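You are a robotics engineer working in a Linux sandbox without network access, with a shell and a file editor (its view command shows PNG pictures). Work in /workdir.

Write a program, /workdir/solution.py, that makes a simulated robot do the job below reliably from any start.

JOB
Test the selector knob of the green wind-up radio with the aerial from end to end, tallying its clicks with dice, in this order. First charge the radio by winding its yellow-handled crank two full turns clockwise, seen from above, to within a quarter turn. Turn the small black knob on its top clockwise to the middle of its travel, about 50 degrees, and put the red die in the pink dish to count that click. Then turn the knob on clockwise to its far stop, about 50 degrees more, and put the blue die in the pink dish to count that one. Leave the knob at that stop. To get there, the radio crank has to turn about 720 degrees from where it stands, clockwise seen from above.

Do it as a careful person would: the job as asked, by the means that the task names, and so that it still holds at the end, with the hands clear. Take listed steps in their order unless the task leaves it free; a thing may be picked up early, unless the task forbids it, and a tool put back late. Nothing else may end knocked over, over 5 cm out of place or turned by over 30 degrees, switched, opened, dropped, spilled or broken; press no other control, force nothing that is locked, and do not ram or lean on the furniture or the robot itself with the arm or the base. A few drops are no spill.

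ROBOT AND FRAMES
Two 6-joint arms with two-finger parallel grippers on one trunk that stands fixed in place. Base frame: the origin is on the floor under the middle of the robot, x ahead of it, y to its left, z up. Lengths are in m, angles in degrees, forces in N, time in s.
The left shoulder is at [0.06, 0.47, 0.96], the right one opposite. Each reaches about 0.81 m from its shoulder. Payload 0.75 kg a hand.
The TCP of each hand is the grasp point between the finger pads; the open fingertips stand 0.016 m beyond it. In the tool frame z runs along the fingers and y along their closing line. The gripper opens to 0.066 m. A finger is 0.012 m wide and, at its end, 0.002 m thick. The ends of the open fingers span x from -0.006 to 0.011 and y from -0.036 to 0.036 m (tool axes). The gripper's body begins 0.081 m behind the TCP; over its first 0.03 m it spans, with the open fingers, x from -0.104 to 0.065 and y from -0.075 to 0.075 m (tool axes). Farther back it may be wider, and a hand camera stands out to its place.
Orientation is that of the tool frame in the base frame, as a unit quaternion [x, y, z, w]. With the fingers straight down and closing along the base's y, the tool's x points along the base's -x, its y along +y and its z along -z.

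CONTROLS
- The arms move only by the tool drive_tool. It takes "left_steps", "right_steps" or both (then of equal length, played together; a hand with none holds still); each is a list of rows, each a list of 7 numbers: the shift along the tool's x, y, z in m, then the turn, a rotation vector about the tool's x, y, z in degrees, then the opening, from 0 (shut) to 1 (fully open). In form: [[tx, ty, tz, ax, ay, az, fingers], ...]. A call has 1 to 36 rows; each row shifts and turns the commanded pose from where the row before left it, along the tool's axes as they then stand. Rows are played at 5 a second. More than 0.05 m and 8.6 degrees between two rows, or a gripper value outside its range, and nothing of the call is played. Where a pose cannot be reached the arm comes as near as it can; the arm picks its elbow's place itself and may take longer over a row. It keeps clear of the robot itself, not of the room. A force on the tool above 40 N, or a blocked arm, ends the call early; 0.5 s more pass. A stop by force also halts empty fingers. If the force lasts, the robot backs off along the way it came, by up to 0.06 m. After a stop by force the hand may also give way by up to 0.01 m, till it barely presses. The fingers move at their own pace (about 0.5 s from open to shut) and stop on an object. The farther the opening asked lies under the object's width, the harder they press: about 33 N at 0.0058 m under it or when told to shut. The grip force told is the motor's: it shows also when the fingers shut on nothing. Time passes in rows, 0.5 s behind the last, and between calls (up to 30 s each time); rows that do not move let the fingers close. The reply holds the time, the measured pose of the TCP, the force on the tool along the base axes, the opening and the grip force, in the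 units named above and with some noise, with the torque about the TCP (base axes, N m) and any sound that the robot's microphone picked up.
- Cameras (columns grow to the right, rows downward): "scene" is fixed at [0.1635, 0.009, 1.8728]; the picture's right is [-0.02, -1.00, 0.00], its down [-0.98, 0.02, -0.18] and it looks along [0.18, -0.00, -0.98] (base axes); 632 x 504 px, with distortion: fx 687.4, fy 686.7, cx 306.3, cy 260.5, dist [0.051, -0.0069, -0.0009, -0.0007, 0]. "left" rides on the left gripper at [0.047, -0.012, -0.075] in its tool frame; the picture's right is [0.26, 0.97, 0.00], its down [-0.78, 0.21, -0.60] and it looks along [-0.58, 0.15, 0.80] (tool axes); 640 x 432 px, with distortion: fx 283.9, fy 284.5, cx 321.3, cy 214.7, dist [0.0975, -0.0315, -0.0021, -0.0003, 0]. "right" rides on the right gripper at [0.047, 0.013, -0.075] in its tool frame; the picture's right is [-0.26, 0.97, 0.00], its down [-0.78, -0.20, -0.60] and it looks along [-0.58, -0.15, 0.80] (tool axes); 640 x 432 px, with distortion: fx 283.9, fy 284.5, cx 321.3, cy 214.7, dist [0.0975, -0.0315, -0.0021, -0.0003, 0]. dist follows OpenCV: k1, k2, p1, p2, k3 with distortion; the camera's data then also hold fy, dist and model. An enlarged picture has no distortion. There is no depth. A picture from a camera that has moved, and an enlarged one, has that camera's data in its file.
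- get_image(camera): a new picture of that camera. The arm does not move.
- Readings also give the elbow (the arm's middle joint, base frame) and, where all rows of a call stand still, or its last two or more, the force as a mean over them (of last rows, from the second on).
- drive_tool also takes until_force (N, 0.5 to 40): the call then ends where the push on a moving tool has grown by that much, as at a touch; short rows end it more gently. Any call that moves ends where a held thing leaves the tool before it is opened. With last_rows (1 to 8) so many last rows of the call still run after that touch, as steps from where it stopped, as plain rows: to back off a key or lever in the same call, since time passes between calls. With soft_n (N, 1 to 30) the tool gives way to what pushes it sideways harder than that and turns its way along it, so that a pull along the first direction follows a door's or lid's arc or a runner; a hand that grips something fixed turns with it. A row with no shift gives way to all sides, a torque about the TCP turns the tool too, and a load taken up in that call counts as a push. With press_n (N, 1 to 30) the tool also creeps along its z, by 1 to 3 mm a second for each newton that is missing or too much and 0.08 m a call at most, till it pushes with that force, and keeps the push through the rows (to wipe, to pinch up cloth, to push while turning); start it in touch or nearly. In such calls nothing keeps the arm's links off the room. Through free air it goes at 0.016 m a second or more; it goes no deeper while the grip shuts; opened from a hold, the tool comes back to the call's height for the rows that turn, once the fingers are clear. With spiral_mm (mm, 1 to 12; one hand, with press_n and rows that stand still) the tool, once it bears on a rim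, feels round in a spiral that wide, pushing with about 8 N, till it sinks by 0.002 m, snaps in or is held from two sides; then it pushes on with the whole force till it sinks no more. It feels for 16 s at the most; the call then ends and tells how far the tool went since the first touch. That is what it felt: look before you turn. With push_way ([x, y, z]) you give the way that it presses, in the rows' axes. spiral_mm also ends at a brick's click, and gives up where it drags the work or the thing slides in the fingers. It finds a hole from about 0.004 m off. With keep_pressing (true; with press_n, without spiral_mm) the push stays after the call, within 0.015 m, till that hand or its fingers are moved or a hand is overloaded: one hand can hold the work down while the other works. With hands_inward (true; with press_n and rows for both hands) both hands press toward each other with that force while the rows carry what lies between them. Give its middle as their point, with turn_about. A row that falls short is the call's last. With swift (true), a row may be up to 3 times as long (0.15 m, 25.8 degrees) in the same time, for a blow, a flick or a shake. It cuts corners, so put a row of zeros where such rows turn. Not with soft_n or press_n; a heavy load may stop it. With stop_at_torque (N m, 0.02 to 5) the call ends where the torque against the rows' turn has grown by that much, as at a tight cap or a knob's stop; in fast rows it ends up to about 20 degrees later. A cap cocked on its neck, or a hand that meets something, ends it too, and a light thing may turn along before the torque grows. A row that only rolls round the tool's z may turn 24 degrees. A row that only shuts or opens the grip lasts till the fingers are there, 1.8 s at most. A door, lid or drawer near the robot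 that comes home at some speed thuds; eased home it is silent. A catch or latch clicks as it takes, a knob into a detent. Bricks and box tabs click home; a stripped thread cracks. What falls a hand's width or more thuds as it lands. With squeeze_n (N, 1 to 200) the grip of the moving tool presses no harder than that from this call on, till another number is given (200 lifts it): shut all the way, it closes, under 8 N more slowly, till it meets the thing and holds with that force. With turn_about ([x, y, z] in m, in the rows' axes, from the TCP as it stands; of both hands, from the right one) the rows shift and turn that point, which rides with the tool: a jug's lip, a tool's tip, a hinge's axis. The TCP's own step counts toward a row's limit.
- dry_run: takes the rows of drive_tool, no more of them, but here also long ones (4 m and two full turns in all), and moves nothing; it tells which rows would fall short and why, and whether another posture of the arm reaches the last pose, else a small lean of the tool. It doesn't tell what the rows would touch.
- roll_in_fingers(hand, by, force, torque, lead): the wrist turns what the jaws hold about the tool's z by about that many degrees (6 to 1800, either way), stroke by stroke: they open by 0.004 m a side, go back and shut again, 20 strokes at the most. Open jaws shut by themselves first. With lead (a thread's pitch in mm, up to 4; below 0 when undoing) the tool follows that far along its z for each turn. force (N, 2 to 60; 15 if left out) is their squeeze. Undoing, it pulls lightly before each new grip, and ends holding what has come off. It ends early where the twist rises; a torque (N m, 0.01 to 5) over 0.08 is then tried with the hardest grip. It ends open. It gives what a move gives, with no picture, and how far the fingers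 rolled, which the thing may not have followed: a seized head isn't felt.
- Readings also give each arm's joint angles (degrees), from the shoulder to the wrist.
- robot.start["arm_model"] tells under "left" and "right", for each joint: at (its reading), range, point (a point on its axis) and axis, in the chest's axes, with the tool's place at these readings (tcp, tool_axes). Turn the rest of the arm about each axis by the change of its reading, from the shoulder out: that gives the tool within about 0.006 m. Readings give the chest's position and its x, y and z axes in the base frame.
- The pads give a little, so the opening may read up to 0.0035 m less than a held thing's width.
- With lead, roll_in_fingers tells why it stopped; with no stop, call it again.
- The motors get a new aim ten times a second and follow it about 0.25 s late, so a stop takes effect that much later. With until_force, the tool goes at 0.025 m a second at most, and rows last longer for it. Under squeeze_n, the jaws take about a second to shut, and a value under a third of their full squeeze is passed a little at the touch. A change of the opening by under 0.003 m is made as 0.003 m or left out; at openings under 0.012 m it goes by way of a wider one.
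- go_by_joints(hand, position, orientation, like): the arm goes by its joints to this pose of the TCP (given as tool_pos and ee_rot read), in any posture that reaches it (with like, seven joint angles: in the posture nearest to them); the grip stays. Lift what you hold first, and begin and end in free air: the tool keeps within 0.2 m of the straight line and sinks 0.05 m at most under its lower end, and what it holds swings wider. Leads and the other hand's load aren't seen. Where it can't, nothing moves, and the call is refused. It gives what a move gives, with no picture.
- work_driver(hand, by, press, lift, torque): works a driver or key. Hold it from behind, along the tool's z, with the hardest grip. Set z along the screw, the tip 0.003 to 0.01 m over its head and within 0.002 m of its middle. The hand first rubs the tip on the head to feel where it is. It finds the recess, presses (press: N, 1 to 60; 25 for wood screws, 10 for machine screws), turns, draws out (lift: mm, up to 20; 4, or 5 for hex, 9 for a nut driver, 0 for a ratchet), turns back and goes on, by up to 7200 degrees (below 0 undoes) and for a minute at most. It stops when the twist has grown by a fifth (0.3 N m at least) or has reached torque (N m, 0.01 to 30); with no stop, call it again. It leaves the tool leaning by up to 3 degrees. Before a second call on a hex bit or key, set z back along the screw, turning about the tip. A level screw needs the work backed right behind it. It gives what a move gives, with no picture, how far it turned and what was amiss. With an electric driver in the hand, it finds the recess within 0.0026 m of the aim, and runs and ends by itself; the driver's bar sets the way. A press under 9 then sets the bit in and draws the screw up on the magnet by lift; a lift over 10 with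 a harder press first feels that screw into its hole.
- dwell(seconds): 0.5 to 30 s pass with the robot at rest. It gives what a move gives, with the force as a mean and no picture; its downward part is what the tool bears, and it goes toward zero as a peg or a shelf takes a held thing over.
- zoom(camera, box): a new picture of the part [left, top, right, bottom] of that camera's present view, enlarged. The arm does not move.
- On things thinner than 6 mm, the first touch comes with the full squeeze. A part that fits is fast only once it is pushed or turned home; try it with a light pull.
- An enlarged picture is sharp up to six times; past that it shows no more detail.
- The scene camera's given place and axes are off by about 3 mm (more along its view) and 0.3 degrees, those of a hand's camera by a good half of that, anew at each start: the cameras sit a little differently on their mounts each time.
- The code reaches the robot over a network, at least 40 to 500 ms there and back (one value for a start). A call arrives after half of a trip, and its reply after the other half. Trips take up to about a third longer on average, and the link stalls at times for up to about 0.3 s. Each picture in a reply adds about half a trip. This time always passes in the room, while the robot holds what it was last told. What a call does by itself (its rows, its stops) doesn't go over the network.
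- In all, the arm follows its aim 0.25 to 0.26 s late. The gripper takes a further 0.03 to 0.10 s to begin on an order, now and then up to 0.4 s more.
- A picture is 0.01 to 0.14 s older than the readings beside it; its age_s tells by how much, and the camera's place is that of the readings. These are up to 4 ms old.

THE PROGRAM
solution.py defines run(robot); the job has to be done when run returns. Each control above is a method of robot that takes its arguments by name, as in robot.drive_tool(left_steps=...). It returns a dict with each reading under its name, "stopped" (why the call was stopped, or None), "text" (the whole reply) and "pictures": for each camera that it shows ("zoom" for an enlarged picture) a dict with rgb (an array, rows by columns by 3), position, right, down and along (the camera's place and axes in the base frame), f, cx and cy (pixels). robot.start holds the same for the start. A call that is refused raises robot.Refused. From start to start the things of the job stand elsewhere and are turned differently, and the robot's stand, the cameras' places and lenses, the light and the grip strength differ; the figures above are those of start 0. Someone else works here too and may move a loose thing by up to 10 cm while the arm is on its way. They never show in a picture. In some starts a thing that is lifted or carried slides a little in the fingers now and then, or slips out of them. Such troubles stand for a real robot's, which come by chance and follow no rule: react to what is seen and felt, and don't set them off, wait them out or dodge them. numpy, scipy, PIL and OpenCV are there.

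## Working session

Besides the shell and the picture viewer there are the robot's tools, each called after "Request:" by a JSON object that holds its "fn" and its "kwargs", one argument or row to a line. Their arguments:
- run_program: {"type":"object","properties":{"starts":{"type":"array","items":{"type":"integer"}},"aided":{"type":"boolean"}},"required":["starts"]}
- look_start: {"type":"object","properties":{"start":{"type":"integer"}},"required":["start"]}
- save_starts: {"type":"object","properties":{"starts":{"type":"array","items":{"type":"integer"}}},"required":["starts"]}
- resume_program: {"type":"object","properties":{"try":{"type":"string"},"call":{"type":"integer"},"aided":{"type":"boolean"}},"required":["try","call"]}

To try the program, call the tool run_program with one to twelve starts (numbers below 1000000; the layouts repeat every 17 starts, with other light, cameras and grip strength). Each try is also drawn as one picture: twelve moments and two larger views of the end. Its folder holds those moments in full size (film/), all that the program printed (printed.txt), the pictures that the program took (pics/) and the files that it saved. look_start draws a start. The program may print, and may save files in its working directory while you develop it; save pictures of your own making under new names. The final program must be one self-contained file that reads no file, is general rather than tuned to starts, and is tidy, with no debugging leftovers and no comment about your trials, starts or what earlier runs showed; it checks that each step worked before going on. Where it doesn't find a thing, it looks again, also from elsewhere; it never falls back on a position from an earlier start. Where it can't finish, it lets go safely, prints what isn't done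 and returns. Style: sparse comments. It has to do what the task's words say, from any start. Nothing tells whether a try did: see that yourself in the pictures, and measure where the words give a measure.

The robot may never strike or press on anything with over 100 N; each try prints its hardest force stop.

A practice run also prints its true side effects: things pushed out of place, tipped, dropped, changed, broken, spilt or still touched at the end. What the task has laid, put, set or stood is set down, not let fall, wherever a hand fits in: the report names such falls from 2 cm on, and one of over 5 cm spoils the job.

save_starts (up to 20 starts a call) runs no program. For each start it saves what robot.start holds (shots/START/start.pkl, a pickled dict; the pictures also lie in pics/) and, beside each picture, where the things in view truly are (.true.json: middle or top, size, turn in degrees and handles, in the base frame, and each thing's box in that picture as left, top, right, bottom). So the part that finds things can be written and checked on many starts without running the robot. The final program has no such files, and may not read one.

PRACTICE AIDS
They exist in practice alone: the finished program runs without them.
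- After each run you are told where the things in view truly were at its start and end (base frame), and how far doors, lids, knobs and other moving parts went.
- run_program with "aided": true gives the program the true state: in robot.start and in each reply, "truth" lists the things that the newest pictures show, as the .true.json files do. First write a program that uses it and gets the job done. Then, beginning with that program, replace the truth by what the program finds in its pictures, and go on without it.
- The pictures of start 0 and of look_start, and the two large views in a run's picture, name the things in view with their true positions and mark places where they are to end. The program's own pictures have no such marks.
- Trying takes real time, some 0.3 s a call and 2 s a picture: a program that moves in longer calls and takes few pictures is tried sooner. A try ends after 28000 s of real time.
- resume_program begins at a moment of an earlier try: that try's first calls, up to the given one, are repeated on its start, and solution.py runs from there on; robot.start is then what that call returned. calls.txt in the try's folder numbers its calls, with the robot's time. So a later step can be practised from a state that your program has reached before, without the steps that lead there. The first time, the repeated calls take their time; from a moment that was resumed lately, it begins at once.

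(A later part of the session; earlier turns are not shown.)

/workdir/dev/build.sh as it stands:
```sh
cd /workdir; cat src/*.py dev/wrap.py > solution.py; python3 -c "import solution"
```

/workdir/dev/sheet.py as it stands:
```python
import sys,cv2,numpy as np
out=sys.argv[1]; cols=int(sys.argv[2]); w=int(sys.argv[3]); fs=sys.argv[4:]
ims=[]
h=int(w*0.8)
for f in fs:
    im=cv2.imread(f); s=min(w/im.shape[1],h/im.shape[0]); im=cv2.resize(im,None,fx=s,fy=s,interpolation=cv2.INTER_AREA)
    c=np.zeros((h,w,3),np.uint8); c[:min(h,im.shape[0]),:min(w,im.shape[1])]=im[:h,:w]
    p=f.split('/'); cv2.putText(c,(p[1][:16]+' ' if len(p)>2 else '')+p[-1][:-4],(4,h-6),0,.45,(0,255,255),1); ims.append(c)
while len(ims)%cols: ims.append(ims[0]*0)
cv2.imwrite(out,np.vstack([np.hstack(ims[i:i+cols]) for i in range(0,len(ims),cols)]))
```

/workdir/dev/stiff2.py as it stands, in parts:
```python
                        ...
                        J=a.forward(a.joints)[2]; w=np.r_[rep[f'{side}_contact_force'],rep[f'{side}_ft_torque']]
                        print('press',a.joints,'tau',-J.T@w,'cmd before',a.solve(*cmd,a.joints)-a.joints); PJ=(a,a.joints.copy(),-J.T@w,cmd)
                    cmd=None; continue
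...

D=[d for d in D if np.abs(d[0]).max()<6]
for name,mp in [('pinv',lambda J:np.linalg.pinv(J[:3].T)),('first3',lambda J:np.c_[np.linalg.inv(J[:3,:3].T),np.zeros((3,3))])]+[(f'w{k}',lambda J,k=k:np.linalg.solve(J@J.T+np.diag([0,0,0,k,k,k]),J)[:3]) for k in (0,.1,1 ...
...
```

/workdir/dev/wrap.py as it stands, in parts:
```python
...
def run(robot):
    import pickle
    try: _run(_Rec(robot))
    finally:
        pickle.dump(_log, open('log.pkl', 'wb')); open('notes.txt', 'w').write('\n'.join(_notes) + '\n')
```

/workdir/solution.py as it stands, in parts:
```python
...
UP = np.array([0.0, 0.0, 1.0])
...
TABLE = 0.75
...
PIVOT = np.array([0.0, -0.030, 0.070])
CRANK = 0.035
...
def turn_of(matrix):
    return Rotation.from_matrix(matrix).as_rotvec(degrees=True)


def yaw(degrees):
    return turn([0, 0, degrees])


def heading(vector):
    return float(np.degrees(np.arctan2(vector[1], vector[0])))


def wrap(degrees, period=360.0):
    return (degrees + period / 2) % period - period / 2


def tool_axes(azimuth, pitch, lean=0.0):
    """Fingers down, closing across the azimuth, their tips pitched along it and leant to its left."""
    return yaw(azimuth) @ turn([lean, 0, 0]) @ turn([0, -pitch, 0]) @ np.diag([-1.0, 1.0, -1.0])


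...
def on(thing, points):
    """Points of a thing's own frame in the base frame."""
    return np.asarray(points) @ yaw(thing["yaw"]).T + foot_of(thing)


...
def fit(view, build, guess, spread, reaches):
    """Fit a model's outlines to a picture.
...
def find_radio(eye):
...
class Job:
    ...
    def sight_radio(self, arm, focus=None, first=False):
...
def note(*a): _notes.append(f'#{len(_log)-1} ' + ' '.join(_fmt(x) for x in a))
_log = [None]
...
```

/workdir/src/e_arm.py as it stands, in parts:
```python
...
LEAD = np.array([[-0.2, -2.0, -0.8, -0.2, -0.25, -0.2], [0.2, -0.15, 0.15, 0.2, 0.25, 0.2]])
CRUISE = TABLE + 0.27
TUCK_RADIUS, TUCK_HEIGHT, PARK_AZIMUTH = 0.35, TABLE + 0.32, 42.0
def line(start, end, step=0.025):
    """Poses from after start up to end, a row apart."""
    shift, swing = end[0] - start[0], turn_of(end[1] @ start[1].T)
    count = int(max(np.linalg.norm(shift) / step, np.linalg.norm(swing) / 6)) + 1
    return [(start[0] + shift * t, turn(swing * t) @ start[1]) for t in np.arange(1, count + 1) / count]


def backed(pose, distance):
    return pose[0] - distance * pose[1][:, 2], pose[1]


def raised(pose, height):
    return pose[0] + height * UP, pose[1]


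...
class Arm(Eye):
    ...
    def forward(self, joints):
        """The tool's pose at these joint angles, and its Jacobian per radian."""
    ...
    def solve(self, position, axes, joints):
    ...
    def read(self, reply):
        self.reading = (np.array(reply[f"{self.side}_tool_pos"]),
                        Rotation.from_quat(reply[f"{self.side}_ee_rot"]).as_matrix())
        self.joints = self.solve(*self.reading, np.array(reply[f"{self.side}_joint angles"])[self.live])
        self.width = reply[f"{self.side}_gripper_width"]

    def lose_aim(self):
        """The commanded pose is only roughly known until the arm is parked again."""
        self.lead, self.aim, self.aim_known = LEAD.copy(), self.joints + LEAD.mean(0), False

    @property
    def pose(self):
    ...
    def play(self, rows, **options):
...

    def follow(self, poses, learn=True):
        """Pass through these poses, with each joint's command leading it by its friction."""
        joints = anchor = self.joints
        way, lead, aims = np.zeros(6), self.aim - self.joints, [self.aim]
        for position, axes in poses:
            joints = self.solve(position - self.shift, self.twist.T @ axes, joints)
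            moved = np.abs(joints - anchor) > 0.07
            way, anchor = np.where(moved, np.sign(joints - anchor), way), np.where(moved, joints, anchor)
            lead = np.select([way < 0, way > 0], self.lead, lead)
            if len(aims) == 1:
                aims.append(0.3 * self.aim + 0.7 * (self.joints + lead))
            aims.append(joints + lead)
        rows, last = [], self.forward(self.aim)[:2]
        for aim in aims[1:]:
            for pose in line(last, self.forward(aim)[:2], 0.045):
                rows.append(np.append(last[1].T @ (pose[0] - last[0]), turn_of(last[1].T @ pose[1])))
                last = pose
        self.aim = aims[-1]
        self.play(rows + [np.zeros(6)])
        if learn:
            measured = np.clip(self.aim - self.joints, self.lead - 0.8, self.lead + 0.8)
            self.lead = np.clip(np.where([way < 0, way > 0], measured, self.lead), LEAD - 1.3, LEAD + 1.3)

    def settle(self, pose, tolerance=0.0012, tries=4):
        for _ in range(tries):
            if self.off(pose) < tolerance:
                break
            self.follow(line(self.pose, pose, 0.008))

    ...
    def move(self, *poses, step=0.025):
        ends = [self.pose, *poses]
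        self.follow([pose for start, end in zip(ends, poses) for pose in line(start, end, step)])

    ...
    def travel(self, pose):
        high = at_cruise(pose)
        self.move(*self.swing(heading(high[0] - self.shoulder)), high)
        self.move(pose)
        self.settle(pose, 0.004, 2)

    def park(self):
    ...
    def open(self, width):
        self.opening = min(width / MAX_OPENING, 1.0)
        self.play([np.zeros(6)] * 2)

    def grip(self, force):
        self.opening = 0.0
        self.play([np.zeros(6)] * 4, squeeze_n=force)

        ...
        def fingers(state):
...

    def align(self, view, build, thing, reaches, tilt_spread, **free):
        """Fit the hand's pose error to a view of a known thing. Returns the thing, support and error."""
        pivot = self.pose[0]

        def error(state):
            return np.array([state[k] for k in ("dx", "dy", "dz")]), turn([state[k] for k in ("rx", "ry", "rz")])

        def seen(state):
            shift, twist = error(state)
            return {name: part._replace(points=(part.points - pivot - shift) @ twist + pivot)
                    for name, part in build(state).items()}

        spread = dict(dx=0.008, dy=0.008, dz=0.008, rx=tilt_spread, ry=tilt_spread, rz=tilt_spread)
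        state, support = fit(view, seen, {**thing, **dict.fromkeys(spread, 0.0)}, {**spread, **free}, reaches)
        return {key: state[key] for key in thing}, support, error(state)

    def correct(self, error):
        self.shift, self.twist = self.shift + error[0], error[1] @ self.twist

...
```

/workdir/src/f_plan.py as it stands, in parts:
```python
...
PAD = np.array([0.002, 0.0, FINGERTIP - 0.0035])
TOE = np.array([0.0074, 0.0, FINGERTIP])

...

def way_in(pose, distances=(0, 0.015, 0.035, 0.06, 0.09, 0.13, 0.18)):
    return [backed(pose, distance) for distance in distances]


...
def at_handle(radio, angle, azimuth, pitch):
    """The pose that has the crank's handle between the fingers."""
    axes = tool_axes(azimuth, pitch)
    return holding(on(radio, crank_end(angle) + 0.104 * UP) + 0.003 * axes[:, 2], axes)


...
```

```bash
cd /workdir && cat runs/009_start13/notes.txt | cut -c1-200; ls runs/009_start13/pics | grep png | tr '\n' ' '
```

```text
#1 TRUE pivot,yaw,crank,knob [500.0 -130.0 -0.0 0.0 0.0]
#12 sight {body:0.273 handle:0.474 disc:0.368 blade:0.05 pointer:0} <[16.6 22.6 -37.9] [-17.9 0.9 -1.4]> {x:0.498 y:-0.102 z:0.749 yaw:0.0751 crank:-91.3 knob:52.8}
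#14 sight {body:0.0233 handle:0.55 disc:0.0625 blade:0.1 pointer:0.0714} <[3.5 -7.1 -5.1] [0.2 -0.5 -2.1]> {x:0.498 y:-0.102 z:0.749 yaw:0.0751 crank:-87.2 knob:52.3}
#16 sight {body:0.0278 handle:0.55 disc:0.0588 blade:0.2 pointer:0.143} <[4.3 -1.9 2.7] [-0.0 0.3 -2.0]> {x:0.498 y:-0.102 z:0.749 yaw:0.0751 crank:-87.9 knob:52.5}
#19 before [-1.6 -0.8 2.5] [-1.2 0.7 -8.5]
#20 pressed 5 [0.5 2.9 -7.4] [-0.9 -0.6 -0.1] [10.5 -16.1 -2.6] 41.7
#21 pressed 15 [3.7 14.3 -32.6] [-2.4 -1.6 0.1] [1.7 -4.3 6.0] 43.9
#22 TRUE pivot,yaw,crank,knob [503.0 -133.0 -0.0 -0.0 0.0]
#22 pressed 28 [7.0 12.7 -34.8] [-6.5 -2.6 1.3] [-0.5 -1.1 26.4] 46
#23 sight {body:0.0227 handle:0.696 disc:0.312 blade:0.35 pointer:0.0714} <[1.7 -4.6 -0.5] [0.7 -0.5 1.8]> {x:0.498 y:-0.102 z:0.749 yaw:0.0751 crank:-91.8 knob:52.5}
#23 pressed [8.7 8.1 -35.3]
#25 TRUE pivot,yaw,crank,knob [505.0 -135.0 -0.7 0.0 0.0]
#27 sight {body:0.843 handle:0.925 disc:0 blade:0 pointer:0} <[-6.9 1.7 -2.4] [-3.1 -1.0 2.4]> {x:0.498 y:-0.102 z:0.749 yaw:0.0751 crank:-87.8 knob:52.8}
#29 sight {body:0.898 handle:0.975 disc:0 blade:0 pointer:0} <[-3.6 1.9 -2.6] [-0.1 -1.1 0.3]> {x:0.498 y:-0.102 z:0.749 yaw:0.0751 crank:-89.8 knob:52.8}
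#31 look {body:0.87 handle:0.975 disc:0 blade:0 pointer:0} <[-0.8 0.3 -0.3] [-0.0 -0.4 0.1]> -90.4
#31 plan 67.7 20
#33 look {body:0.849 handle:0.9 disc:0 blade:0 pointer:0} <[-0.4 0.1 -0.4] [-0.1 -0.2 -0.1]> -91
#35 grip 0.0148 28.1
#36 TRUE pivot,yaw,crank,knob [505.0 -135.0 -0.7 5.7 0.0]
#36 stroke 20 [6.5 -5.3 -1.9] [-0.1 -0.7 -0.1] 0.0144 [21.4 8.1 -4.7] [-0.0 0.3 0.2]
#37 TRUE pivot,yaw,crank,knob [505.0 -135.0 -0.7 22.2 0.0]
#37 stroke 40 [6.2 -9.3 -3.7] [-0.8 -0.2 -0.5] 0.0146 [18.7 5.2 -5.5] [-0.0 -0.3 0.2]
#38 TRUE pivot,yaw,crank,knob [505.0 -135.0 -0.7 35.0 0.0]
#38 stroke 60 [5.3 -14.9 -4.9] [-1.2 0.6 -1.0] 0.0148 [-14.7 -22.8 0.3] [0.3 -0.1 0.1]
#40 look {body:0.6 handle:0.897 disc:0.88 blade:1 pointer:0.786} <[3.8 4.1 4.3] [-0.2 -0.4 0.8]> -126
#40 plan 67.7 20
#42 look {body:0.617 handle:0.925 disc:0.444 blade:0.75 pointer:0.238} <[-3.3 -3.7 -3.9] [0.1 0.7 -0.3]> -128
#44 grip 0.0148 27.9
#45 TRUE pivot,yaw,crank,knob [505.0 -135.0 -0.7 39.1 0.0]
#45 stroke 20 [6.9 -8.5 -1.6] [-0.6 -0.3 0.2] 0.0146 [18.9 4.7 -2.4] [-0.4 0.3 0.3]
#46 TRUE pivot,yaw,crank,knob [505.0 -135.0 -0.7 58.3 0.0]
#46 stroke 40 [3.8 -11.9 -3.1] [-1.0 0.2 -0.5] 0.0146 [-10.8 -17.8 0.9] [0.2 0.0 0.1]
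#47 TRUE pivot,yaw,crank,knob [508.0 -134.0 -0.7 79.8 0.0]
#47 stroke 60 [2.7 -12.2 -4.5] [-1.1 0.7 -0.9] 0.0146 [-15.2 -20.7 0.4] [0.4 -0.0 0.1]
#49 look {body:0.829 handle:0.15 disc:0.957 blade:0.667 pointer:0} <[-1.5 0.8 3.3] [0.9 -1.2 0.2]> -182
#49 plan 97.7 20
#51 look {body:0.857 handle:0.8 disc:0.905 blade:0.714 pointer:0.857} <[-0.7 -4.5 -5.1] [-1.4 1.5 -0.7]> -171
#54 grip 0.015 28
#55 TRUE pivot,yaw,crank,knob [509.0 -134.0 -0.0 83.7 0.0]
#55 stroke 20 [1.3 -8.3 -0.3] [-0.8 0.2 0.0] 0.0144 [11.6 -0.1 -0.3] [-0.2 0.6 0.2]
#56 TRUE pivot,yaw,crank,knob [512.0 -132.0 0.8 102.2 0.0]
#56 stroke 40 [1.7 -9.0 -1.4] [-0.9 0.3 0.2] 0.0144 [-6.2 -10.0 -8.6] [0.0 0.5 0.2]
#57 TRUE pivot,yaw,crank,knob [513.0 -132.0 1.4 122.8 0.0]
#57 stroke 60 [0.2 -7.8 -3.4] [-1.0 0.7 -0.2] 0.0146 [-16.1 -18.6 3.6] [-0.1 0.5 0.1]
#59 look {body:0.872 handle:0.906 disc:0 blade:0 pointer:0} <[-3.9 3.1 3.6] [0.9 -0.7 -1.2]> -213
#59 plan 118 20
#61 look {body:0.867 handle:0.9 disc:0 blade:0 pointer:0} <[0.5 -5.8 -4.8] [-0.1 0.3 -0.6]> -211
#63 grip 0.0146 27.9
#64 TRUE pivot,yaw,crank,knob [513.0 -132.0 1.4 136.2 0.0]
#64 stroke 20 [-1.6 -3.6 -1.3] [-0.2 0.1 0.6] 0.0144 [17.1 7.9 -0.8] [-0.1 0.5 0.2]
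#65 TRUE pivot,yaw,crank,knob [513.0 -132.0 1.4 155.9 0.0]
#65 stroke 40 [-1.9 -3.4 -2.2] [-0.7 0.5 0.3] 0.0144 [16.0 8.1 0.0] [-0.1 0.5 0.2]
#66 TRUE pivot,yaw,crank,knob [513.0 -132.0 1.4 173.8 0.0]
#66 stroke 60 [-3.3 -3.6 -4.0] [-1.1 0.6 0.6] 0.0144 [5.8 1.3 -1.1] [-0.1 0.5 0.2]
#71 TRUE pivot,yaw,crank,knob [504.0 -121.0 -0.0 173.8 0.0]
#72 TRUE pivot,yaw,crank,knob [481.0 -86.0 -5.5 173.5 0.0]
000_left.png 000_right.png 000_scene.png 008_scene.png 009_zoom.png 015_left.png 018_left.png 020_left.png 029_left.png 034_right.png 036_right.png 039_right.png 041_right.png 049_right.png 052_right.png 060_right.png 063_right.png 072_right.png 075_right.png 
```

```bash
cd /workdir && P=runs/009_start13/pics; python3 dev/sheet.py dev/s.png 3 520 $P/015_left.png $P/029_left.png $P/039_right.png $P/049_right.png $P/060_right.png $P/072_right.png
```

```text
(no output)
```

View /workdir/dev/s.png

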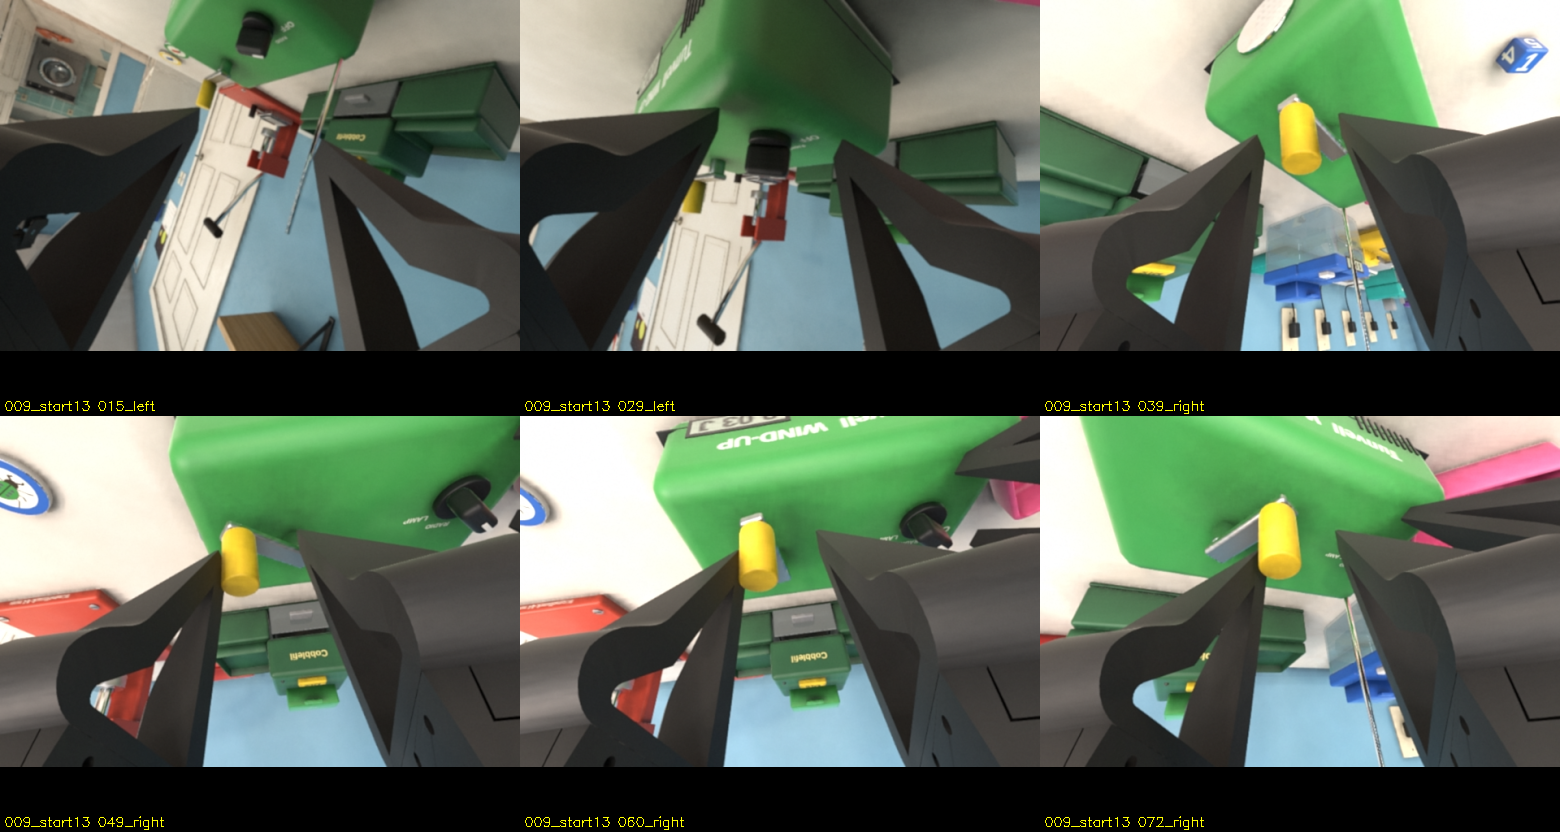

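```bash
cd /workdir && python3 - <<'E'
s=open('src/e_arm.py').read()
s=s.replace('''CRUISE = TABLE''','''# N m for each degree by which a joint's command leads it.
STIFFNESS = np.array([2.5, 2.4, 2.4, 0.65, 0.65, 0.3])
CRUISE = TABLE''',1)
s=s.replace('''        self.lead, self.aim, self.aim_known = LEAD.copy(), self.joints + LEAD.mean(0), False
''','''        self.lead, self.aim, self.aim_known = LEAD.copy(), self.joints + LEAD.mean(0), False
        self.bias = np.zeros(6)
''')
old=s[s.index('    def follow('):s.index('    def settle(')]
new='''    def follow(self, poses, forces=None):
        """Pass through these poses. Each joint's command leads it by its friction and by the force to exert."""
        joints = anchor = self.joints
        way, lead, aims = np.zeros(6), self.aim - self.joints - self.bias, []
        for (position, axes), force in zip(poses, itertools.repeat(np.zeros(3)) if forces is None else forces):
            joints = self.solve(position - self.shift, self.twist.T @ axes, joints)
            moved = np.abs(joints - anchor) > 0.07
            way, anchor = np.where(moved, np.sign(joints - anchor), way), np.where(moved, joints, anchor)
            lead = np.select([way < 0, way > 0], self.lead, lead)
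            if not aims:
                aims.append(0.3 * self.aim + 0.7 * (self.joints + lead + self.bias))
            self.bias = self.lead_for(force, joints)
            aims.append(joints + lead + self.bias)
        self.command(aims)
        if forces is None:
            measured = np.clip(self.aim - self.joints, self.lead - 0.8, self.lead + 0.8)
            self.lead = np.clip(np.where([way < 0, way > 0], measured, self.lead), LEAD - 1.3, LEAD + 1.3)

    def lead_for(self, force, joints):
        return self.forward(joints)[2][:3].T @ force / STIFFNESS

    def command(self, aims):
        rows, last = [], self.forward(self.aim)[:2]
        for aim in aims:
            for pose in line(last, self.forward(aim)[:2], 0.045):
                rows.append(np.append(last[1].T @ (pose[0] - last[0]), turn_of(last[1].T @ pose[1])))
                last = pose
        self.aim = aims[-1]
        self.play(rows + [np.zeros(6)])

    def exert(self, force, rows=4):
        """Change the push on what the hand touches, without moving."""
        bias = self.lead_for(force, self.joints)
        aims, self.bias = np.linspace(self.aim, self.aim - self.bias + bias, rows + 1)[1:], bias
        self.command(aims)

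'''
s=s.replace(old,new)
s=s.replace('''    def align(self, view, build, thing, reaches, tilt_spread, **free):
        """Fit the hand's pose error to a view of a known thing. Returns the thing, support and error."""
        pivot = self.pose[0]
''','''    def align(self, view, build, thing, reaches, tilt_spread, tilt=(0.0, 0.0, 0.0), **free):
        """Fit the hand's pose error to a view of a known thing. Returns the thing, support and error."""
        pivot = self.pose[0]
''')
s=s.replace('''        state, support = fit(view, seen, {**thing, **dict.fromkeys(spread, 0.0)}, {**spread, **free}, reaches)''',
'''        state, support = fit(view, seen, {**thing, **dict(zip(spread, (0.0, 0.0, 0.0, *tilt)))},
                             {**spread, **free}, reaches)''')
open('src/e_arm.py','w').write(s)
s=open('src/f_plan.py').read()
s=s.replace('''def way_in(''','''def looking_at(point, axes, distance):
    """The pose whose camera sees this point from that far, clear of the fingers."""
    return point - axes @ (CAMERA + distance * SIGHT), axes


def way_in(''')
s=s.replace('''TOE = np''','''CAMERA, SIGHT = np.array([0.047, 0.0, -0.075]), np.array([-0.28, 0.0, 0.96])
TOE = np''')
open('src/f_plan.py','w').write(s)
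E
cat > dev/t2.py <<'E'

def first_sight(job, arm, azimuth):
    radio = job.things['radio']
    arm.travel(looking_at(on(radio, 0.06 * UP), tool_axes(azimuth, 35), 0.28))
    view = arm.view(); res = []
    for a, b in itertools.product((0, -4, 4), repeat=2):
        r, support, error = arm.align(view, radio_parts, radio, (0.02, 0.012, 0.007, 0.004, 0.002), 4, tilt=a * view.axes[0] + b * view.axes[1], crank=3, knob=3)
        res.append((2 * support['body'] + support['handle'] + support['blade'], error))
    note('first', [x[0] for x in res], max(res, key=lambda x: x[0])[1]); arm.correct(max(res, key=lambda x: x[0])[1])

def _run(robot):
    job = Job(robot); job.park(); job.things = dict(radio=find_radio(job.scene))
    radio = job.things['radio']; L, R = job.arms
    ax = tool_axes(-68, 50); hold = on(radio, [-0.010, 0.046, 0.07]) - ax @ TOE, ax; op = 0.058
    above = raised(hold, 0.012)
    L.open(op); first_sight(job, L, -65)
    L.move(backed(above, 0.06), backed(above, 0.025)); job.sight_radio(L); L.settle(above, 0.002); job.sight_radio(L); L.settle(raised(hold, 0.002), 0.002)
    note('before', (L.pose[0] - hold[0]) * 1000, _log[-1][2]['left_contact_force']); q0 = L.joints
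    for f in (5, 12, 20, 28, 12, 28):
        L.exert(-f * UP)
        note('pressed', f, (L.pose[0] - hold[0]) * 1000, 'dq', L.joints - q0, 'lead', L.aim - L.joints, _log[-1][2]['left_contact_force'])
    job.sight_radio(L); note('pressed', (L.pose[0] - hold[0]) * 1000)
    angle = radio['crank']; rad = heading(on(radio, PIVOT) - R.shoulder); azimuth, pitch = rad + 25, 25
    start = at_handle(radio, angle, azimuth, pitch)
    R.open(0.036); first_sight(job, R, azimuth)
    R.move(backed(start, 0.06), backed(start, 0.025)); job.sight_radio(R); R.settle(start, 0.002); job.sight_radio(R); R.settle(start, 0.002)
    Z = [np.zeros(3)] * 9
    def go(tag, poses):
        R.follow(poses, Z); x = _log[-1][2]
        note(tag, (R.pose[0] - poses[-1][0]) * 1000, 'lead', R.aim - R.joints, R.width * 1000, x['right_contact_force'], x['right_ft_torque'][2], [t['now'] for t in x['truth'] if t['name'] == 'radio crank'])
    R.grip(40)
    for a in (10, 20, 30): go('spin', [at_handle(radio, angle, azimuth - a + d, pitch) for d in (5, 0)])
    R.open(0.03); R.move(at_handle(radio, angle - 3, azimuth + 10, pitch)); R.grip(40)
    for a in (20, 40, 55): go('rigid', [at_handle(radio, angle - a + d, azimuth + 10 - a + d, pitch) for d in (10, 5, 0)])
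    R.open(0.034); R.move(at_handle(radio, angle - 35, rad, pitch)); R.open(0.022)
    for a in range(40, 111, 10): go('yoke', [(at_handle(radio, angle - 45, rad, pitch)[0] + yaw(rad)[:, 1] * np.radians(a - d - 45) * CRANK, tool_axes(rad, pitch)) for d in (5, 0)])
    R.move(R.pose); R.open(0.04)
    R.move(backed(R.pose, 0.08)); R.park()
    L.exert(np.zeros(3)); L.move(raised(L.pose, 0.04)); L.park()
E
sh dev/build.sh; cat dev/t2.py >> solution.py; python3 -c "import solution"
```

```text
(no output)
```

Request:
{"fn": "run_program", "kwargs": {
  "starts": [13,0],
  "aided": true
}}

```text
start 13: the program crashed; ended at 43 s after 21 calls; force stops 1, the hardest at 51 N; side effects: crank radio is still touched; picture: runs/010_start13/film.png
truly, at the start (base frame, m): radio crank middle [0.5, -0.155, 0.843], turned to 0.0 degrees (shut 0.0, open 360.0); wind-up radio mode dial middle [0.488, -0.048, 0.829], turned to 0.0 degrees (shut 0.0, open 100.0); number die middle [0.325, 0.044, 0.759], turned -129.0 degrees; sweet dish middle [0.49, 0.068, 0.765], turned -142.0 degrees; number die middle [0.384, -0.046, 0.759], turned 138.0 degrees; wind-up radio middle [0.5, -0.1, 0.85], turned -90.0 degrees; badge blank middle [0.485, -0.32, 0.753], turned 22.0 degrees; tag printer print button middle [0.524, 0.252, 0.788], slid to -0.0 (shut 0.0, open 0.003); tag printer u button middle [0.552, 0.238, 0.788], slid to -0.0 (shut 0.0, open 0.003); counting coin bank zero button middle [0.645, 0.083, 0.851], slid to -0.0 (shut 0.0, open 0.003); badge blank middle [0.485, -0.38, 0.753], turned -34.0 degrees; plastic drawer tag middle [0.47, 0.29, 0.753], turned -90.0 degrees; tag printer t button middle [0.552, 0.267, 0.788], slid to -0.0 (shut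 0.0, open 0.003); tag printer k button middle [0.578, 0.238, 0.788], slid to -0.0 (shut 0.0, open 0.003); tag printer s button middle [0.552, 0.296, 0.788], slid to -0.0 (shut 0.0, open 0.003); tag printer g button middle [0.578, 0.267, 0.788], slid to -0.0 (shut 0.0, open 0.003)
truly, at the end (base frame, m): radio crank middle [0.5, -0.155, 0.843], turned to 0.0 degrees (shut 0.0, open 360.0); wind-up radio mode dial middle [0.488, -0.048, 0.829], turned to 0.0 degrees (shut 0.0, open 100.0); number die middle [0.325, 0.044, 0.759], turned -129.0 degrees; sweet dish middle [0.49, 0.068, 0.765], turned -142.0 degrees; number die middle [0.384, -0.046, 0.759], turned 138.0 degrees; wind-up radio middle [0.5, -0.1, 0.85], turned -90.0 degrees; counting coin bank zero button middle [0.645, 0.083, 0.851], slid to -0.0 (shut 0.0, open 0.003); counting coin bank middle [0.685, 0.12, 0.805], turned -90.0 degrees; shuffler drawer middle [0.739, -0.12, 0.764], slid to 0.0 (shut 0.0, open 0.105); card shuffler middle [0.755, -0.12, 0.806], turned -90.0 degrees; counting coin bank battery cover middle [0.723, 0.12, 0.864], turned to -0.0 degrees (shut 0.0, open 110.0); tag printer u button middle [0.552, 0.238, 0.788], slid to -0.0 (shut 0.0, open 0.003); tag printer k button middle [0.578, 0.238, 0.788], slid to -0.0 (shut 0.0, open 0.003); tag printer print button middle [0.524, 0.252, 0.788], slid to -0.0 (shut 0.0, open 0.003); tag printer t button middle [0.552, 0.267, 0.788], slid to -0.0 (shut 0.0, open 0.003); tag printer g button middle [0.578, 0.267, 0.788], slid to -0.0 (shut 0.0, open 0.003)
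truly, parts that move: radio crank turns from 0 (shut) to 360 (open) degrees: 0 at the start, 0 to 0 on the way, 0 at the end; wind-up radio mode dial turns from 0 (shut) to 100 (open) degrees: 0 at the start, 0 to 0 on the way, 0 at the end; tag printer print button slides from 0 (shut) to 3 (open) mm: -0 at the start, -0 to -0 on the way, -0 at the end; tag printer u button slides from 0 (shut) to 3 (open) mm: -0 at the start, -0 to -0 on the way, -0 at the end; counting coin bank zero button slides from 0 (shut) to 3 (open) mm: -0 at the start, -0 to -0 on the way, -0 at the end; tag printer t button slides from 0 (shut) to 3 (open) mm: -0 at the start, -0 to -0 on the way, -0 at the end; tag printer k button slides from 0 (shut) to 3 (open) mm: -0 at the start, -0 to -0 on the way, -0 at the end; tag printer s button slides from 0 (shut) to 3 (open) mm: -0 at the start, -0 to -0 on the way, -0 at the end
Traceback (most recent call last):
  File "solution.py", line 919, in run
    try: _run(_Rec(robot))
         ~~~~^^^^^^^^^^^^^
  File "solution.py", line 941, in _run
    L.exert(-f * UP)
    ~~~~~~~^^^^^^^^^
  File "solution.py", line 563, in exert
    self.command(aims)
    ~~~~~~~~~~~~^^^^^^
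  File "solution.py", line 557, in command
    self.play(rows + [np.zeros(6)])
    ~~~~~~~~~^^^^^^^^^^^^^^^^^^^^^^
  File "solution.py", line 527, in play
    raise Failure(f"the {self.side} arm was stopped: {reply['stopped']}")
<run_path>.Failure: the left arm was stopped: stopped in row 2 (left hand): the force on the tool passed its limit at 51 N (the readings are from after the stop); the commanded pose is now the measured one

start 0: the program crashed; ended at 39 s after 18 calls; force stops 1, the hardest at 47 N; side effects: crank radio is still touched; picture: runs/010_start0/film.png
truly, at the start (base frame, m): radio crank middle [0.55, -0.155, 0.843], turned to 0.0 degrees (shut 0.0, open 360.0); wind-up radio mode dial middle [0.538, -0.048, 0.829], turned to 0.0 degrees (shut 0.0, open 100.0); number die middle [0.35, 0.189, 0.759], turned 106.0 degrees; sweet dish middle [0.535, 0.149, 0.765], turned 172.0 degrees; number die middle [0.341, 0.103, 0.759], turned -44.0 degrees; tag printer print button middle [0.574, 0.252, 0.788], slid to -0.0 (shut 0.0, open 0.003); plastic drawer tag middle [0.52, 0.29, 0.753], turned -90.0 degrees; tag printer u button middle [0.602, 0.238, 0.788], slid to -0.0 (shut 0.0, open 0.003); tag printer t button middle [0.602, 0.267, 0.788], slid to -0.0 (shut 0.0, open 0.003); tag printer s button middle [0.602, 0.296, 0.788], slid to -0.0 (shut 0.0, open 0.003); plastic drawer tag middle [0.52, 0.37, 0.753], turned -90.0 degrees; tag printer clear button middle [0.574, 0.368, 0.788], slid to -0.0 (shut 0.0, open 0.003); tag printer r button middle [0.602, 0.325, 0.788], slid to -0.0 (shut 0.0, open 0.003); tag printer k button middle [0.628, 0.238, 0.788], slid to -0.0 (shut 0.0, open 0.003); tag printer g button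 middle [0.628, 0.267, 0.788], slid to -0.0 (shut 0.0, open 0.003); tag printer o button middle [0.602, 0.354, 0.788], slid to -0.0 (shut 0.0, open 0.003)
truly, at the end (base frame, m): radio crank middle [0.55, -0.155, 0.843], turned to 0.0 degrees (shut 0.0, open 360.0); wind-up radio mode dial middle [0.538, -0.048, 0.829], turned to 0.0 degrees (shut 0.0, open 100.0); number die middle [0.35, 0.189, 0.759], turned 106.0 degrees; sweet dish middle [0.535, 0.149, 0.765], turned 172.0 degrees; number die middle [0.341, 0.103, 0.759], turned -44.0 degrees; wind-up radio middle [0.55, -0.1, 0.85], turned -90.0 degrees; counting coin bank zero button middle [0.695, 0.083, 0.851], slid to -0.0 (shut 0.0, open 0.003); card shuffler run button middle [0.767, -0.12, 0.853], slid to -0.0 (shut 0.0, open 0.003); counting coin bank middle [0.735, 0.12, 0.805], turned -90.0 degrees; shuffler drawer middle [0.789, -0.12, 0.764], slid to 0.0 (shut 0.0, open 0.105); card shuffler middle [0.805, -0.12, 0.806], turned -90.0 degrees; badge blank middle [0.535, -0.32, 0.753], turned 22.0 degrees; counting coin bank battery cover middle [0.773, 0.12, 0.864], turned to -0.0 degrees (shut 0.0, open 110.0); tag printer u button middle [0.602, 0.238, 0.788], slid to -0.0 (shut 0.0, open 0.003); tag printer k button middle [0.628, 0.238, 0.788], slid to -0.0 (shut 0.0, open 0.003); card shuffler battery cover middle [0.827, -0.12, 0.866], turned to -0.0 degrees (shut 0.0, open 110.0)
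truly, parts that move: radio crank turns from 0 (shut) to 360 (open) degrees: 0 at the start, 0 to 0 on the way, 0 at the end; wind-up radio mode dial turns from 0 (shut) to 100 (open) degrees: 0 at the start, 0 to 0 on the way, 0 at the end; tag printer print button slides from 0 (shut) to 3 (open) mm: -0 at the start, -0 to -0 on the way, -0 at the end; tag printer u button slides from 0 (shut) to 3 (open) mm: -0 at the start, -0 to -0 on the way, -0 at the end; tag printer t button slides from 0 (shut) to 3 (open) mm: -0 at the start, -0 to -0 on the way, -0 at the end; tag printer s button slides from 0 (shut) to 3 (open) mm: -0 at the start, -0 to -0 on the way, -0 at the end; tag printer clear button slides from 0 (shut) to 3 (open) mm: -0 at the start, -0 to -0 on the way, -0 at the end; tag printer r button slides from 0 (shut) to 3 (open) mm: -0 at the start, -0 to -0 on the way, -0 at the end
Traceback (most recent call last):
  File "solution.py", line 919, in run
    try: _run(_Rec(robot))
         ~~~~^^^^^^^^^^^^^
  File "solution.py", line 941, in _run
    L.exert(-f * UP)
    ~~~~~~~^^^^^^^^^
  File "solution.py", line 563, in exert
    self.command(aims)
    ~~~~~~~~~~~~^^^^^^
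  File "solution.py", line 557, in command
    self.play(rows + [np.zeros(6)])
    ~~~~~~~~~^^^^^^^^^^^^^^^^^^^^^^
  File "solution.py", line 527, in play
    raise Failure(f"the {self.side} arm was stopped: {reply['stopped']}")
<run_path>.Failure: the left arm was stopped: stopped in row 5 (left hand): the force on the tool passed its limit at 47 N (the readings are from after the stop); the commanded pose is now the measured one
```

```bash
cd /workdir && for r in runs/010*; do echo $r; cat $r/notes.txt | sed 's/{x:.*//' | cut -c1-200; done
```

```text
runs/010_start0
#1 TRUE pivot,yaw,crank,knob [550.0 -130.0 -0.0 0.0 0.0]
#10 first [3.0 2.9 2.9 2.9 2.9 2.9 1.0 1.0 1.5] <[0.3 3.1 0.6] [-4.1 3.3 4.2]>
#12 sight {body:0.857 handle:0.825 disc:0.667 blade:1 pointer:0.857} <[4.7 3.4 1.1] [-0.0 0.5 -0.4]> 
#14 sight {body:0.771 handle:0.575 disc:0.733 blade:0.95 pointer:0.714} <[-0.1 -0.2 -0.4] [0.0 0.1 -0.1]> 
#15 before [-1.3 0.0 1.7] [4.3 -3.9 3.8]
#16 pressed 5 [-2.3 1.0 -0.1] dq [-0.0 -0.1 0.6 0.5 -0.2 -1.3] lead [-0.3 1.4 -0.2 -0.9 1.0 1.4] [3.2 -2.8 11.6]
#17 pressed 12 [-2.8 1.2 -0.2] dq [-0.1 -0.2 0.7 0.8 -0.2 -1.7] lead [-0.3 3.5 0.8 -1.8 2.0 1.7] [20.7 -17.2 24.7]
runs/010_start13
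#1 TRUE pivot,yaw,crank,knob [500.0 -130.0 -0.0 0.0 0.0]
#12 first [2.8 2.7 2.8 2.8 2.8 2.7 2.8 2.7 2.7] <[1.2 10.2 3.2] [-2.5 4.6 1.7]>
#14 sight {body:0.846 handle:0.525 disc:0.688 blade:0.95 pointer:0.786} <[8.7 -3.0 1.6] [-1.1 -0.5 -0.4]> 
#16 sight {body:0.892 handle:0.575 disc:0.733 blade:1 pointer:0.929} <[0.2 0.9 -1.9] [0.5 0.4 0.1]> 
#17 before [0.1 0.5 0.9] [3.2 -3.5 5.1]
#18 pressed 5 [0.7 2.0 -0.7] dq [-0.1 0.0 0.2 -0.1 -0.2 -0.6] lead [-0.0 0.8 1.0 0.6 0.5 0.3] [0.8 0.4 11.4]
#19 pressed 12 [-2.5 2.3 -1.2] dq [-0.0 -0.2 0.7 0.5 0.2 -1.8] lead [-0.1 3.0 1.7 -0.4 1.0 1.5] [-0.7 4.0 21.9]
#20 pressed 20 [-3.4 2.7 -1.5] dq [-0.0 -0.3 0.7 -0.0 0.6 -1.3] lead [-0.1 5.3 3.1 -0.4 1.6 1.0] [12.2 -8.6 35.6]
```

```bash
cd /workdir && python3 - <<'E'
s=open('dev/stiff2.py').read()
s=s[:s.index("D=[d for d in D")].replace("print('press'","(lambda *a:0)('press'")+'''
for dq,J,w,run,i,side in D:
    if side=='left' and i>10: print(run[:3],run[-2:],i,'dq',dq.round(2),'Jv F',(-J[:3].T@w[:3]).round(1),'F',w[:3],w[3:])
'''
open('dev/stiff3.py','w').write(s)
E
python3 dev/stiff3.py 010_start13 010_start0 008_start13 009_start13; python3 - <<'E'
import pickle
L=pickle.load(open('/workdir/runs/010_start13/log.pkl','rb')); print(L[-1][2]['text'][:700])
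print(L[0][2]['arm_model']['left'].keys())
E
```

```text
010 13 11 dq [ 0.15 -0.37 -0.69  0.36 -0.12  0.14] Jv F [-0.5  0.1 -3.9  0.2 -2.7  0. ] F [-11.4  12.1   0.6] [ 0.34  0.21 -0.08]
010 13 13 dq [ 0.25 -0.39 -0.98 -1.29  0.27  1.35] Jv F [-1.1  0.8 -3.1  0.2 -1.8  0. ] F [-12.1  12.1   3.9] [-0.07 -0.07  0.14]
010 13 15 dq [ 0.14 -0.43 -0.79 -0.64  0.16  0.71] Jv F [-2.6  0.6 -3.5  0.1 -2.3  0. ] F [-14.9  12.6   4.3] [-0.19 -0.23  0.24]
010 13 17 dq [-0.11 -0.58  0.41  0.79 -0.41 -0.3 ] Jv F [ 0.2  4.   3.4 -0.3  1.  -0. ] F [ 3.2 -3.5  5.1] [ 0.17  0.24 -0.31]
010 13 18 dq [-0.04  0.8   1.02  0.63  0.48  0.33] Jv F [ 0.6  7.6  4.7 -0.4  1.1 -0. ] F [ 0.8  0.4 11.4] [-0.11 -0.45  0.21]
010 13 19 dq [-0.09  2.99  1.75 -0.4   0.97  1.51] Jv F [ 1.3 14.1  7.8 -0.7  1.7 -0. ] F [-0.7  4.  21.9] [-0.17 -0.45  0.17]
010 13 20 dq [-0.09  5.26  3.07 -0.37  1.6   1.01] Jv F [ 2.9 25.6 18.4 -1.6  5.2 -0. ] F [12.2 -8.6 35.6] [-0.02 -0.39 -0.07]
010 t0 11 dq [ 0.12 -0.7  -0.46  0.22  0.16  0.06] Jv F [-2.2 -1.2 -5.3  0.4 -3.6  0. ] F [-19.7  16.5   2.2] [-0.14 -0.22  0.23]
010 t0 13 dq [-0.03 -0.51 -0.64  0.77 -0.5  -0.61] Jv F [-1.6  0.  -4.3  0.3 -3.3  0. ] F [-19.5  18.3   4.5] [ 0.12  0.33 -0.21]
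010 t0 15 dq [-0.31 -0.21 -0.55  0.08  0.07  0.02] Jv F [ 0.4  3.4  3.  -0.3  1.2 -0. ] F [ 4.3 -3.9  3.8] [ 0.19  0.21 -0.24]
010 t0 16 dq [-0.28  1.37 -0.24 -0.85  0.98  1.35] Jv F [ 0.4  8.7  5.8 -0.7  1.7 -0. ] F [ 3.2 -2.8 11.6] [-0.16 -0.52  0.22]
010 t0 17 dq [-0.26  3.49  0.77 -1.8   1.96  1.75] Jv F [ 2.7 20.7 16.8 -1.9  6.2 -0. ] F [ 20.7 -17.2  24.7] [ 0.24 -0.05 -0.3 ]
008 13 11 dq [ 0.29 -0.33 -1.09 -0.95 -0.24  1.25] Jv F [-0.6  2.3 -1.9  0.2 -1.2  0. ] F [-9.7  9.7  5.3] [ 0.1   0.17 -0.31]
008 13 13 dq [ 0.12 -0.4  -1.   -0.13  0.15  0.18] Jv F [-0.6  1.3 -2.7  0.1 -1.5  0. ] F [-10.4  11.5   4.5] [ 0.09  0.33 -0.14]
008 13 15 dq [ 0.18 -0.48 -0.87 -0.44 -0.09  0.6 ] Jv F [-2.2  2.5 -1.7 -0.  -1.5  0. ] F [-12.1  10.    6.5] [ 0.18  0.19 -0.28]
008 13 17 dq [ 0.12 -0.56  0.2  -0.17 -0.12  0.31] Jv F [ 1.1  3.4  2.8 -0.2  1.  -0. ] F [ 3.4 -1.7  4.4] [ 0.08  0.33 -0.24]
009 13 11 dq [ 0.42 -0.05 -1.11  0.5  -0.46 -0.03] Jv F [-0.3  1.9 -2.1  0.3 -1.   0. ] F [-9.3  9.7  4.6] [-0.01  0.1  -0.41]
009 13 13 dq [ 0.32 -0.33 -0.94 -0.61  0.08  0.68] Jv F [-0.2 -1.7 -5.8  0.1 -3.7  0. ] F [-14.   17.6  -0.5] [-0.3  -0.18  0.05]
009 13 15 dq [ 0.17 -0.61 -0.52  0.18 -0.52 -0.15] Jv F [ 0.2 -0.7 -4.7  0.1 -3.2  0. ] F [-12.8  17.3   1.3] [0.31 0.33 0.01]
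009 13 17 dq [ 0.26 -2.65  0.75 -0.05 -0.82  0.09] Jv F [ 0.9  0.8  4.7  0.1  3.1 -0. ] F [ 13.5 -15.6  -1.5] [0.23 0.36 0.05]
009 13 18 dq [ 0.15 -3.13  0.27  0.27 -0.35 -0.11] Jv F [ 0.1 -0.2  5.2  0.   3.6 -0. ] F [ 15.7 -20.6  -3.8] [ 0.25  0.33 -0.03]
009 13 19 dq [-0.11 -3.16 -0.51  0.24 -0.03 -0.35] Jv F [-0.4 -5.7 -3.8 -0.1 -1.2  0. ] F [-1.2  0.7 -8.5] [-0.13 -0.22  0.  ]
time_s: 42.5
left_tool_pos: [0.4698, -0.0549, 0.8314]
left_ee_rot: [0.551, 0.73, -0.197, 0.353]
left_contact_force: [-5.2, 5.6, 2.7]
left_ft_torque: [-0.09, -0.11, 0.11]
left_gripper_width: 0.058
left_finger_force: 0.1
left_joint angles: [48.0, 48.4, 0.0, 71.4, 44.3, 19.3, -63.1]
left_elbow: [0.2359, 0.2738, 1.115]
right_tool_pos: [0.3196, -0.7038, 1.0693]
right_ee_rot: [0.357, 0.934, 0.0, -0.003]
right_contact_force: [-1.0, -0.2, -0.2]
right_ft_torque: [0.06, -0.1, 0.03]
right_gripper_width: 0.066
right_finger_force: 0.1
right_joint angles: [-41.9, -1.7, 0.0, 90.2, -0.1, 91.8, -0.2]
right_elbow: [0.0981, -0.504, 1.2619]
left joints allow a turn about the tool's z of: [110.0, -240.0]
chest p
dict_keys(['at', 'range', 'point', 'axis', 'slides', 'tcp', 'tool_axes'])
```

```bash
cd /workdir && sed -i 's/STIFFNESS = np.array(.*/STIFFNESS = np.array([2.5, 3.7, 3.7, 1.0, 1.0, 0.45])/' src/e_arm.py && sed -i 's/for f in (5, 12, 20, 28, 12, 28)/for f in (8, 15, 21)/' dev/t2.py && python3 - <<'E'
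s=open('/workdir/dev/wrap.py').read()
s=s.replace('''    finally:''','''    except Exception as e:
        import traceback; note('CRASH', traceback.format_exc()); print('CRASH', repr(e)[:200])
    finally:''')
open('/workdir/dev/wrap.py','w').write(s)
E
sh dev/build.sh; cat dev/t2.py >> solution.py; python3 -c "import solution"
```

```text
(no output)
```

Request:
{"fn": "run_program", "kwargs": {
  "starts": [13,0],
  "aided": true
}}

```text
start 13: the program ran to its end; ended at 112 s after 58 calls; force stops 0; side effects: none; picture: runs/011_start13/film.png
truly, at the start (base frame, m): radio crank middle [0.5, -0.155, 0.843], turned to 0.0 degrees (shut 0.0, open 360.0); wind-up radio mode dial middle [0.488, -0.048, 0.829], turned to 0.0 degrees (shut 0.0, open 100.0); number die middle [0.325, 0.044, 0.759], turned -129.0 degrees; sweet dish middle [0.49, 0.068, 0.765], turned -142.0 degrees; number die middle [0.384, -0.046, 0.759], turned 138.0 degrees; wind-up radio middle [0.5, -0.1, 0.85], turned -90.0 degrees; badge blank middle [0.485, -0.32, 0.753], turned 22.0 degrees; tag printer print button middle [0.524, 0.252, 0.788], slid to -0.0 (shut 0.0, open 0.003); tag printer u button middle [0.552, 0.238, 0.788], slid to -0.0 (shut 0.0, open 0.003); counting coin bank zero button middle [0.645, 0.083, 0.851], slid to -0.0 (shut 0.0, open 0.003); badge blank middle [0.485, -0.38, 0.753], turned -34.0 degrees; plastic drawer tag middle [0.47, 0.29, 0.753], turned -90.0 degrees; tag printer t button middle [0.552, 0.267, 0.788], slid to -0.0 (shut 0.0, open 0.003); tag printer k button middle [0.578, 0.238, 0.788], slid to -0.0 (shut 0.0, open 0.003); tag printer s button middle [0.552, 0.296, 0.788], slid to -0.0 (shut 0.0, open 0.003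); tag printer g button middle [0.578, 0.267, 0.788], slid to -0.0 (shut 0.0, open 0.003)
truly, at the end (base frame, m): radio crank middle [0.462, -0.135, 0.843], turned to 38.1 degrees (shut 0.0, open 360.0); wind-up radio mode dial middle [0.482, -0.036, 0.829], turned to 0.0 degrees (shut 0.0, open 100.0); number die middle [0.325, 0.044, 0.759], turned -129.0 degrees; sweet dish middle [0.49, 0.068, 0.765], turned -142.0 degrees; number die middle [0.384, -0.046, 0.759], turned 138.0 degrees; coin dish middle [0.3, 0.8, 0.757], turned 0.0 degrees; battery tester middle [0.565, 0.56, 0.767], turned -90.0 degrees; block battery middle [0.485, 0.465, 0.758], turned -90.0 degrees; block battery middle [0.535, 0.465, 0.758], turned -90.0 degrees
truly, parts that move: radio crank turns from 0 (shut) to 360 (open) degrees: 0 at the start, -1.9 to 38.1 on the way, 38.1 at the end; wind-up radio mode dial turns from 0 (shut) to 100 (open) degrees: 0 at the start, 0 to 0 on the way, 0 at the end; tag printer print button slides from 0 (shut) to 3 (open) mm: -0 at the start, -0 to -0 on the way, -0 at the end; tag printer u button slides from 0 (shut) to 3 (open) mm: -0 at the start, -0 to -0 on the way, -0 at the end; counting coin bank zero button slides from 0 (shut) to 3 (open) mm: -0 at the start, -0 to -0 on the way, -0 at the end; tag printer t button slides from 0 (shut) to 3 (open) mm: -0 at the start, -0 to -0 on the way, -0 at the end; tag printer k button slides from 0 (shut) to 3 (open) mm: -0 at the start, -0 to -0 on the way, -0 at the end; tag printer s button slides from 0 (shut) to 3 (open) mm: -0 at the start, -0 to -0 on the way, -0 at the end

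start 0: the program ran to its end; ended at 128 s after 59 calls; force stops 0; side effects: none; picture: runs/011_start0/film.png
truly, at the start (base frame, m): radio crank middle [0.55, -0.155, 0.843], turned to 0.0 degrees (shut 0.0, open 360.0); wind-up radio mode dial middle [0.538, -0.048, 0.829], turned to 0.0 degrees (shut 0.0, open 100.0); number die middle [0.35, 0.189, 0.759], turned 106.0 degrees; sweet dish middle [0.535, 0.149, 0.765], turned 172.0 degrees; number die middle [0.341, 0.103, 0.759], turned -44.0 degrees; tag printer print button middle [0.574, 0.252, 0.788], slid to -0.0 (shut 0.0, open 0.003); plastic drawer tag middle [0.52, 0.29, 0.753], turned -90.0 degrees; tag printer u button middle [0.602, 0.238, 0.788], slid to -0.0 (shut 0.0, open 0.003); tag printer t button middle [0.602, 0.267, 0.788], slid to -0.0 (shut 0.0, open 0.003); tag printer s button middle [0.602, 0.296, 0.788], slid to -0.0 (shut 0.0, open 0.003); plastic drawer tag middle [0.52, 0.37, 0.753], turned -90.0 degrees; tag printer clear button middle [0.574, 0.368, 0.788], slid to -0.0 (shut 0.0, open 0.003); tag printer r button middle [0.602, 0.325, 0.788], slid to -0.0 (shut 0.0, open 0.003); tag printer k button middle [0.628, 0.238, 0.788], slid to -0.0 (shut 0.0, open 0.003); tag printer g button middle [0.628, 0.267, 0.788], slid to -0.0 (shut 0.0, open 0.003); tag printer o button middle [0.602, 0.354, 0.788], slid to -0.0 (shut 0.0, open 0.003)
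truly, at the end (base frame, m): radio crank middle [0.512, -0.137, 0.843], turned to 38.7 degrees (shut 0.0, open 360.0); wind-up radio mode dial middle [0.532, -0.037, 0.829], turned to 0.0 degrees (shut 0.0, open 100.0); number die middle [0.35, 0.189, 0.759], turned 106.0 degrees; sweet dish middle [0.535, 0.149, 0.765], turned 172.0 degrees; number die middle [0.341, 0.103, 0.759], turned -44.0 degrees; battery tester test button middle [0.577, 0.56, 0.778], slid to -0.0 (shut 0.0, open 0.003); block battery middle [0.535, 0.465, 0.758], turned -90.0 degrees
truly, parts that move: radio crank turns from 0 (shut) to 360 (open) degrees: 0 at the start, -1.4 to 38.7 on the way, 38.7 at the end; wind-up radio mode dial turns from 0 (shut) to 100 (open) degrees: 0 at the start, 0 to 0 on the way, 0 at the end; tag printer print button slides from 0 (shut) to 3 (open) mm: -0 at the start, -0 to -0 on the way, -0 at the end; tag printer u button slides from 0 (shut) to 3 (open) mm: -0 at the start, -0 to -0 on the way, -0 at the end; tag printer t button slides from 0 (shut) to 3 (open) mm: -0 at the start, -0 to -0 on the way, -0 at the end; tag printer s button slides from 0 (shut) to 3 (open) mm: -0 at the start, -0 to -0 on the way, -0 at the end; tag printer clear button slides from 0 (shut) to 3 (open) mm: -0 at the start, -0 to -0 on the way, -0 at the end; tag printer r button slides from 0 (shut) to 3 (open) mm: -0 at the start, -0 to -0 on the way, -0 at the end
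```

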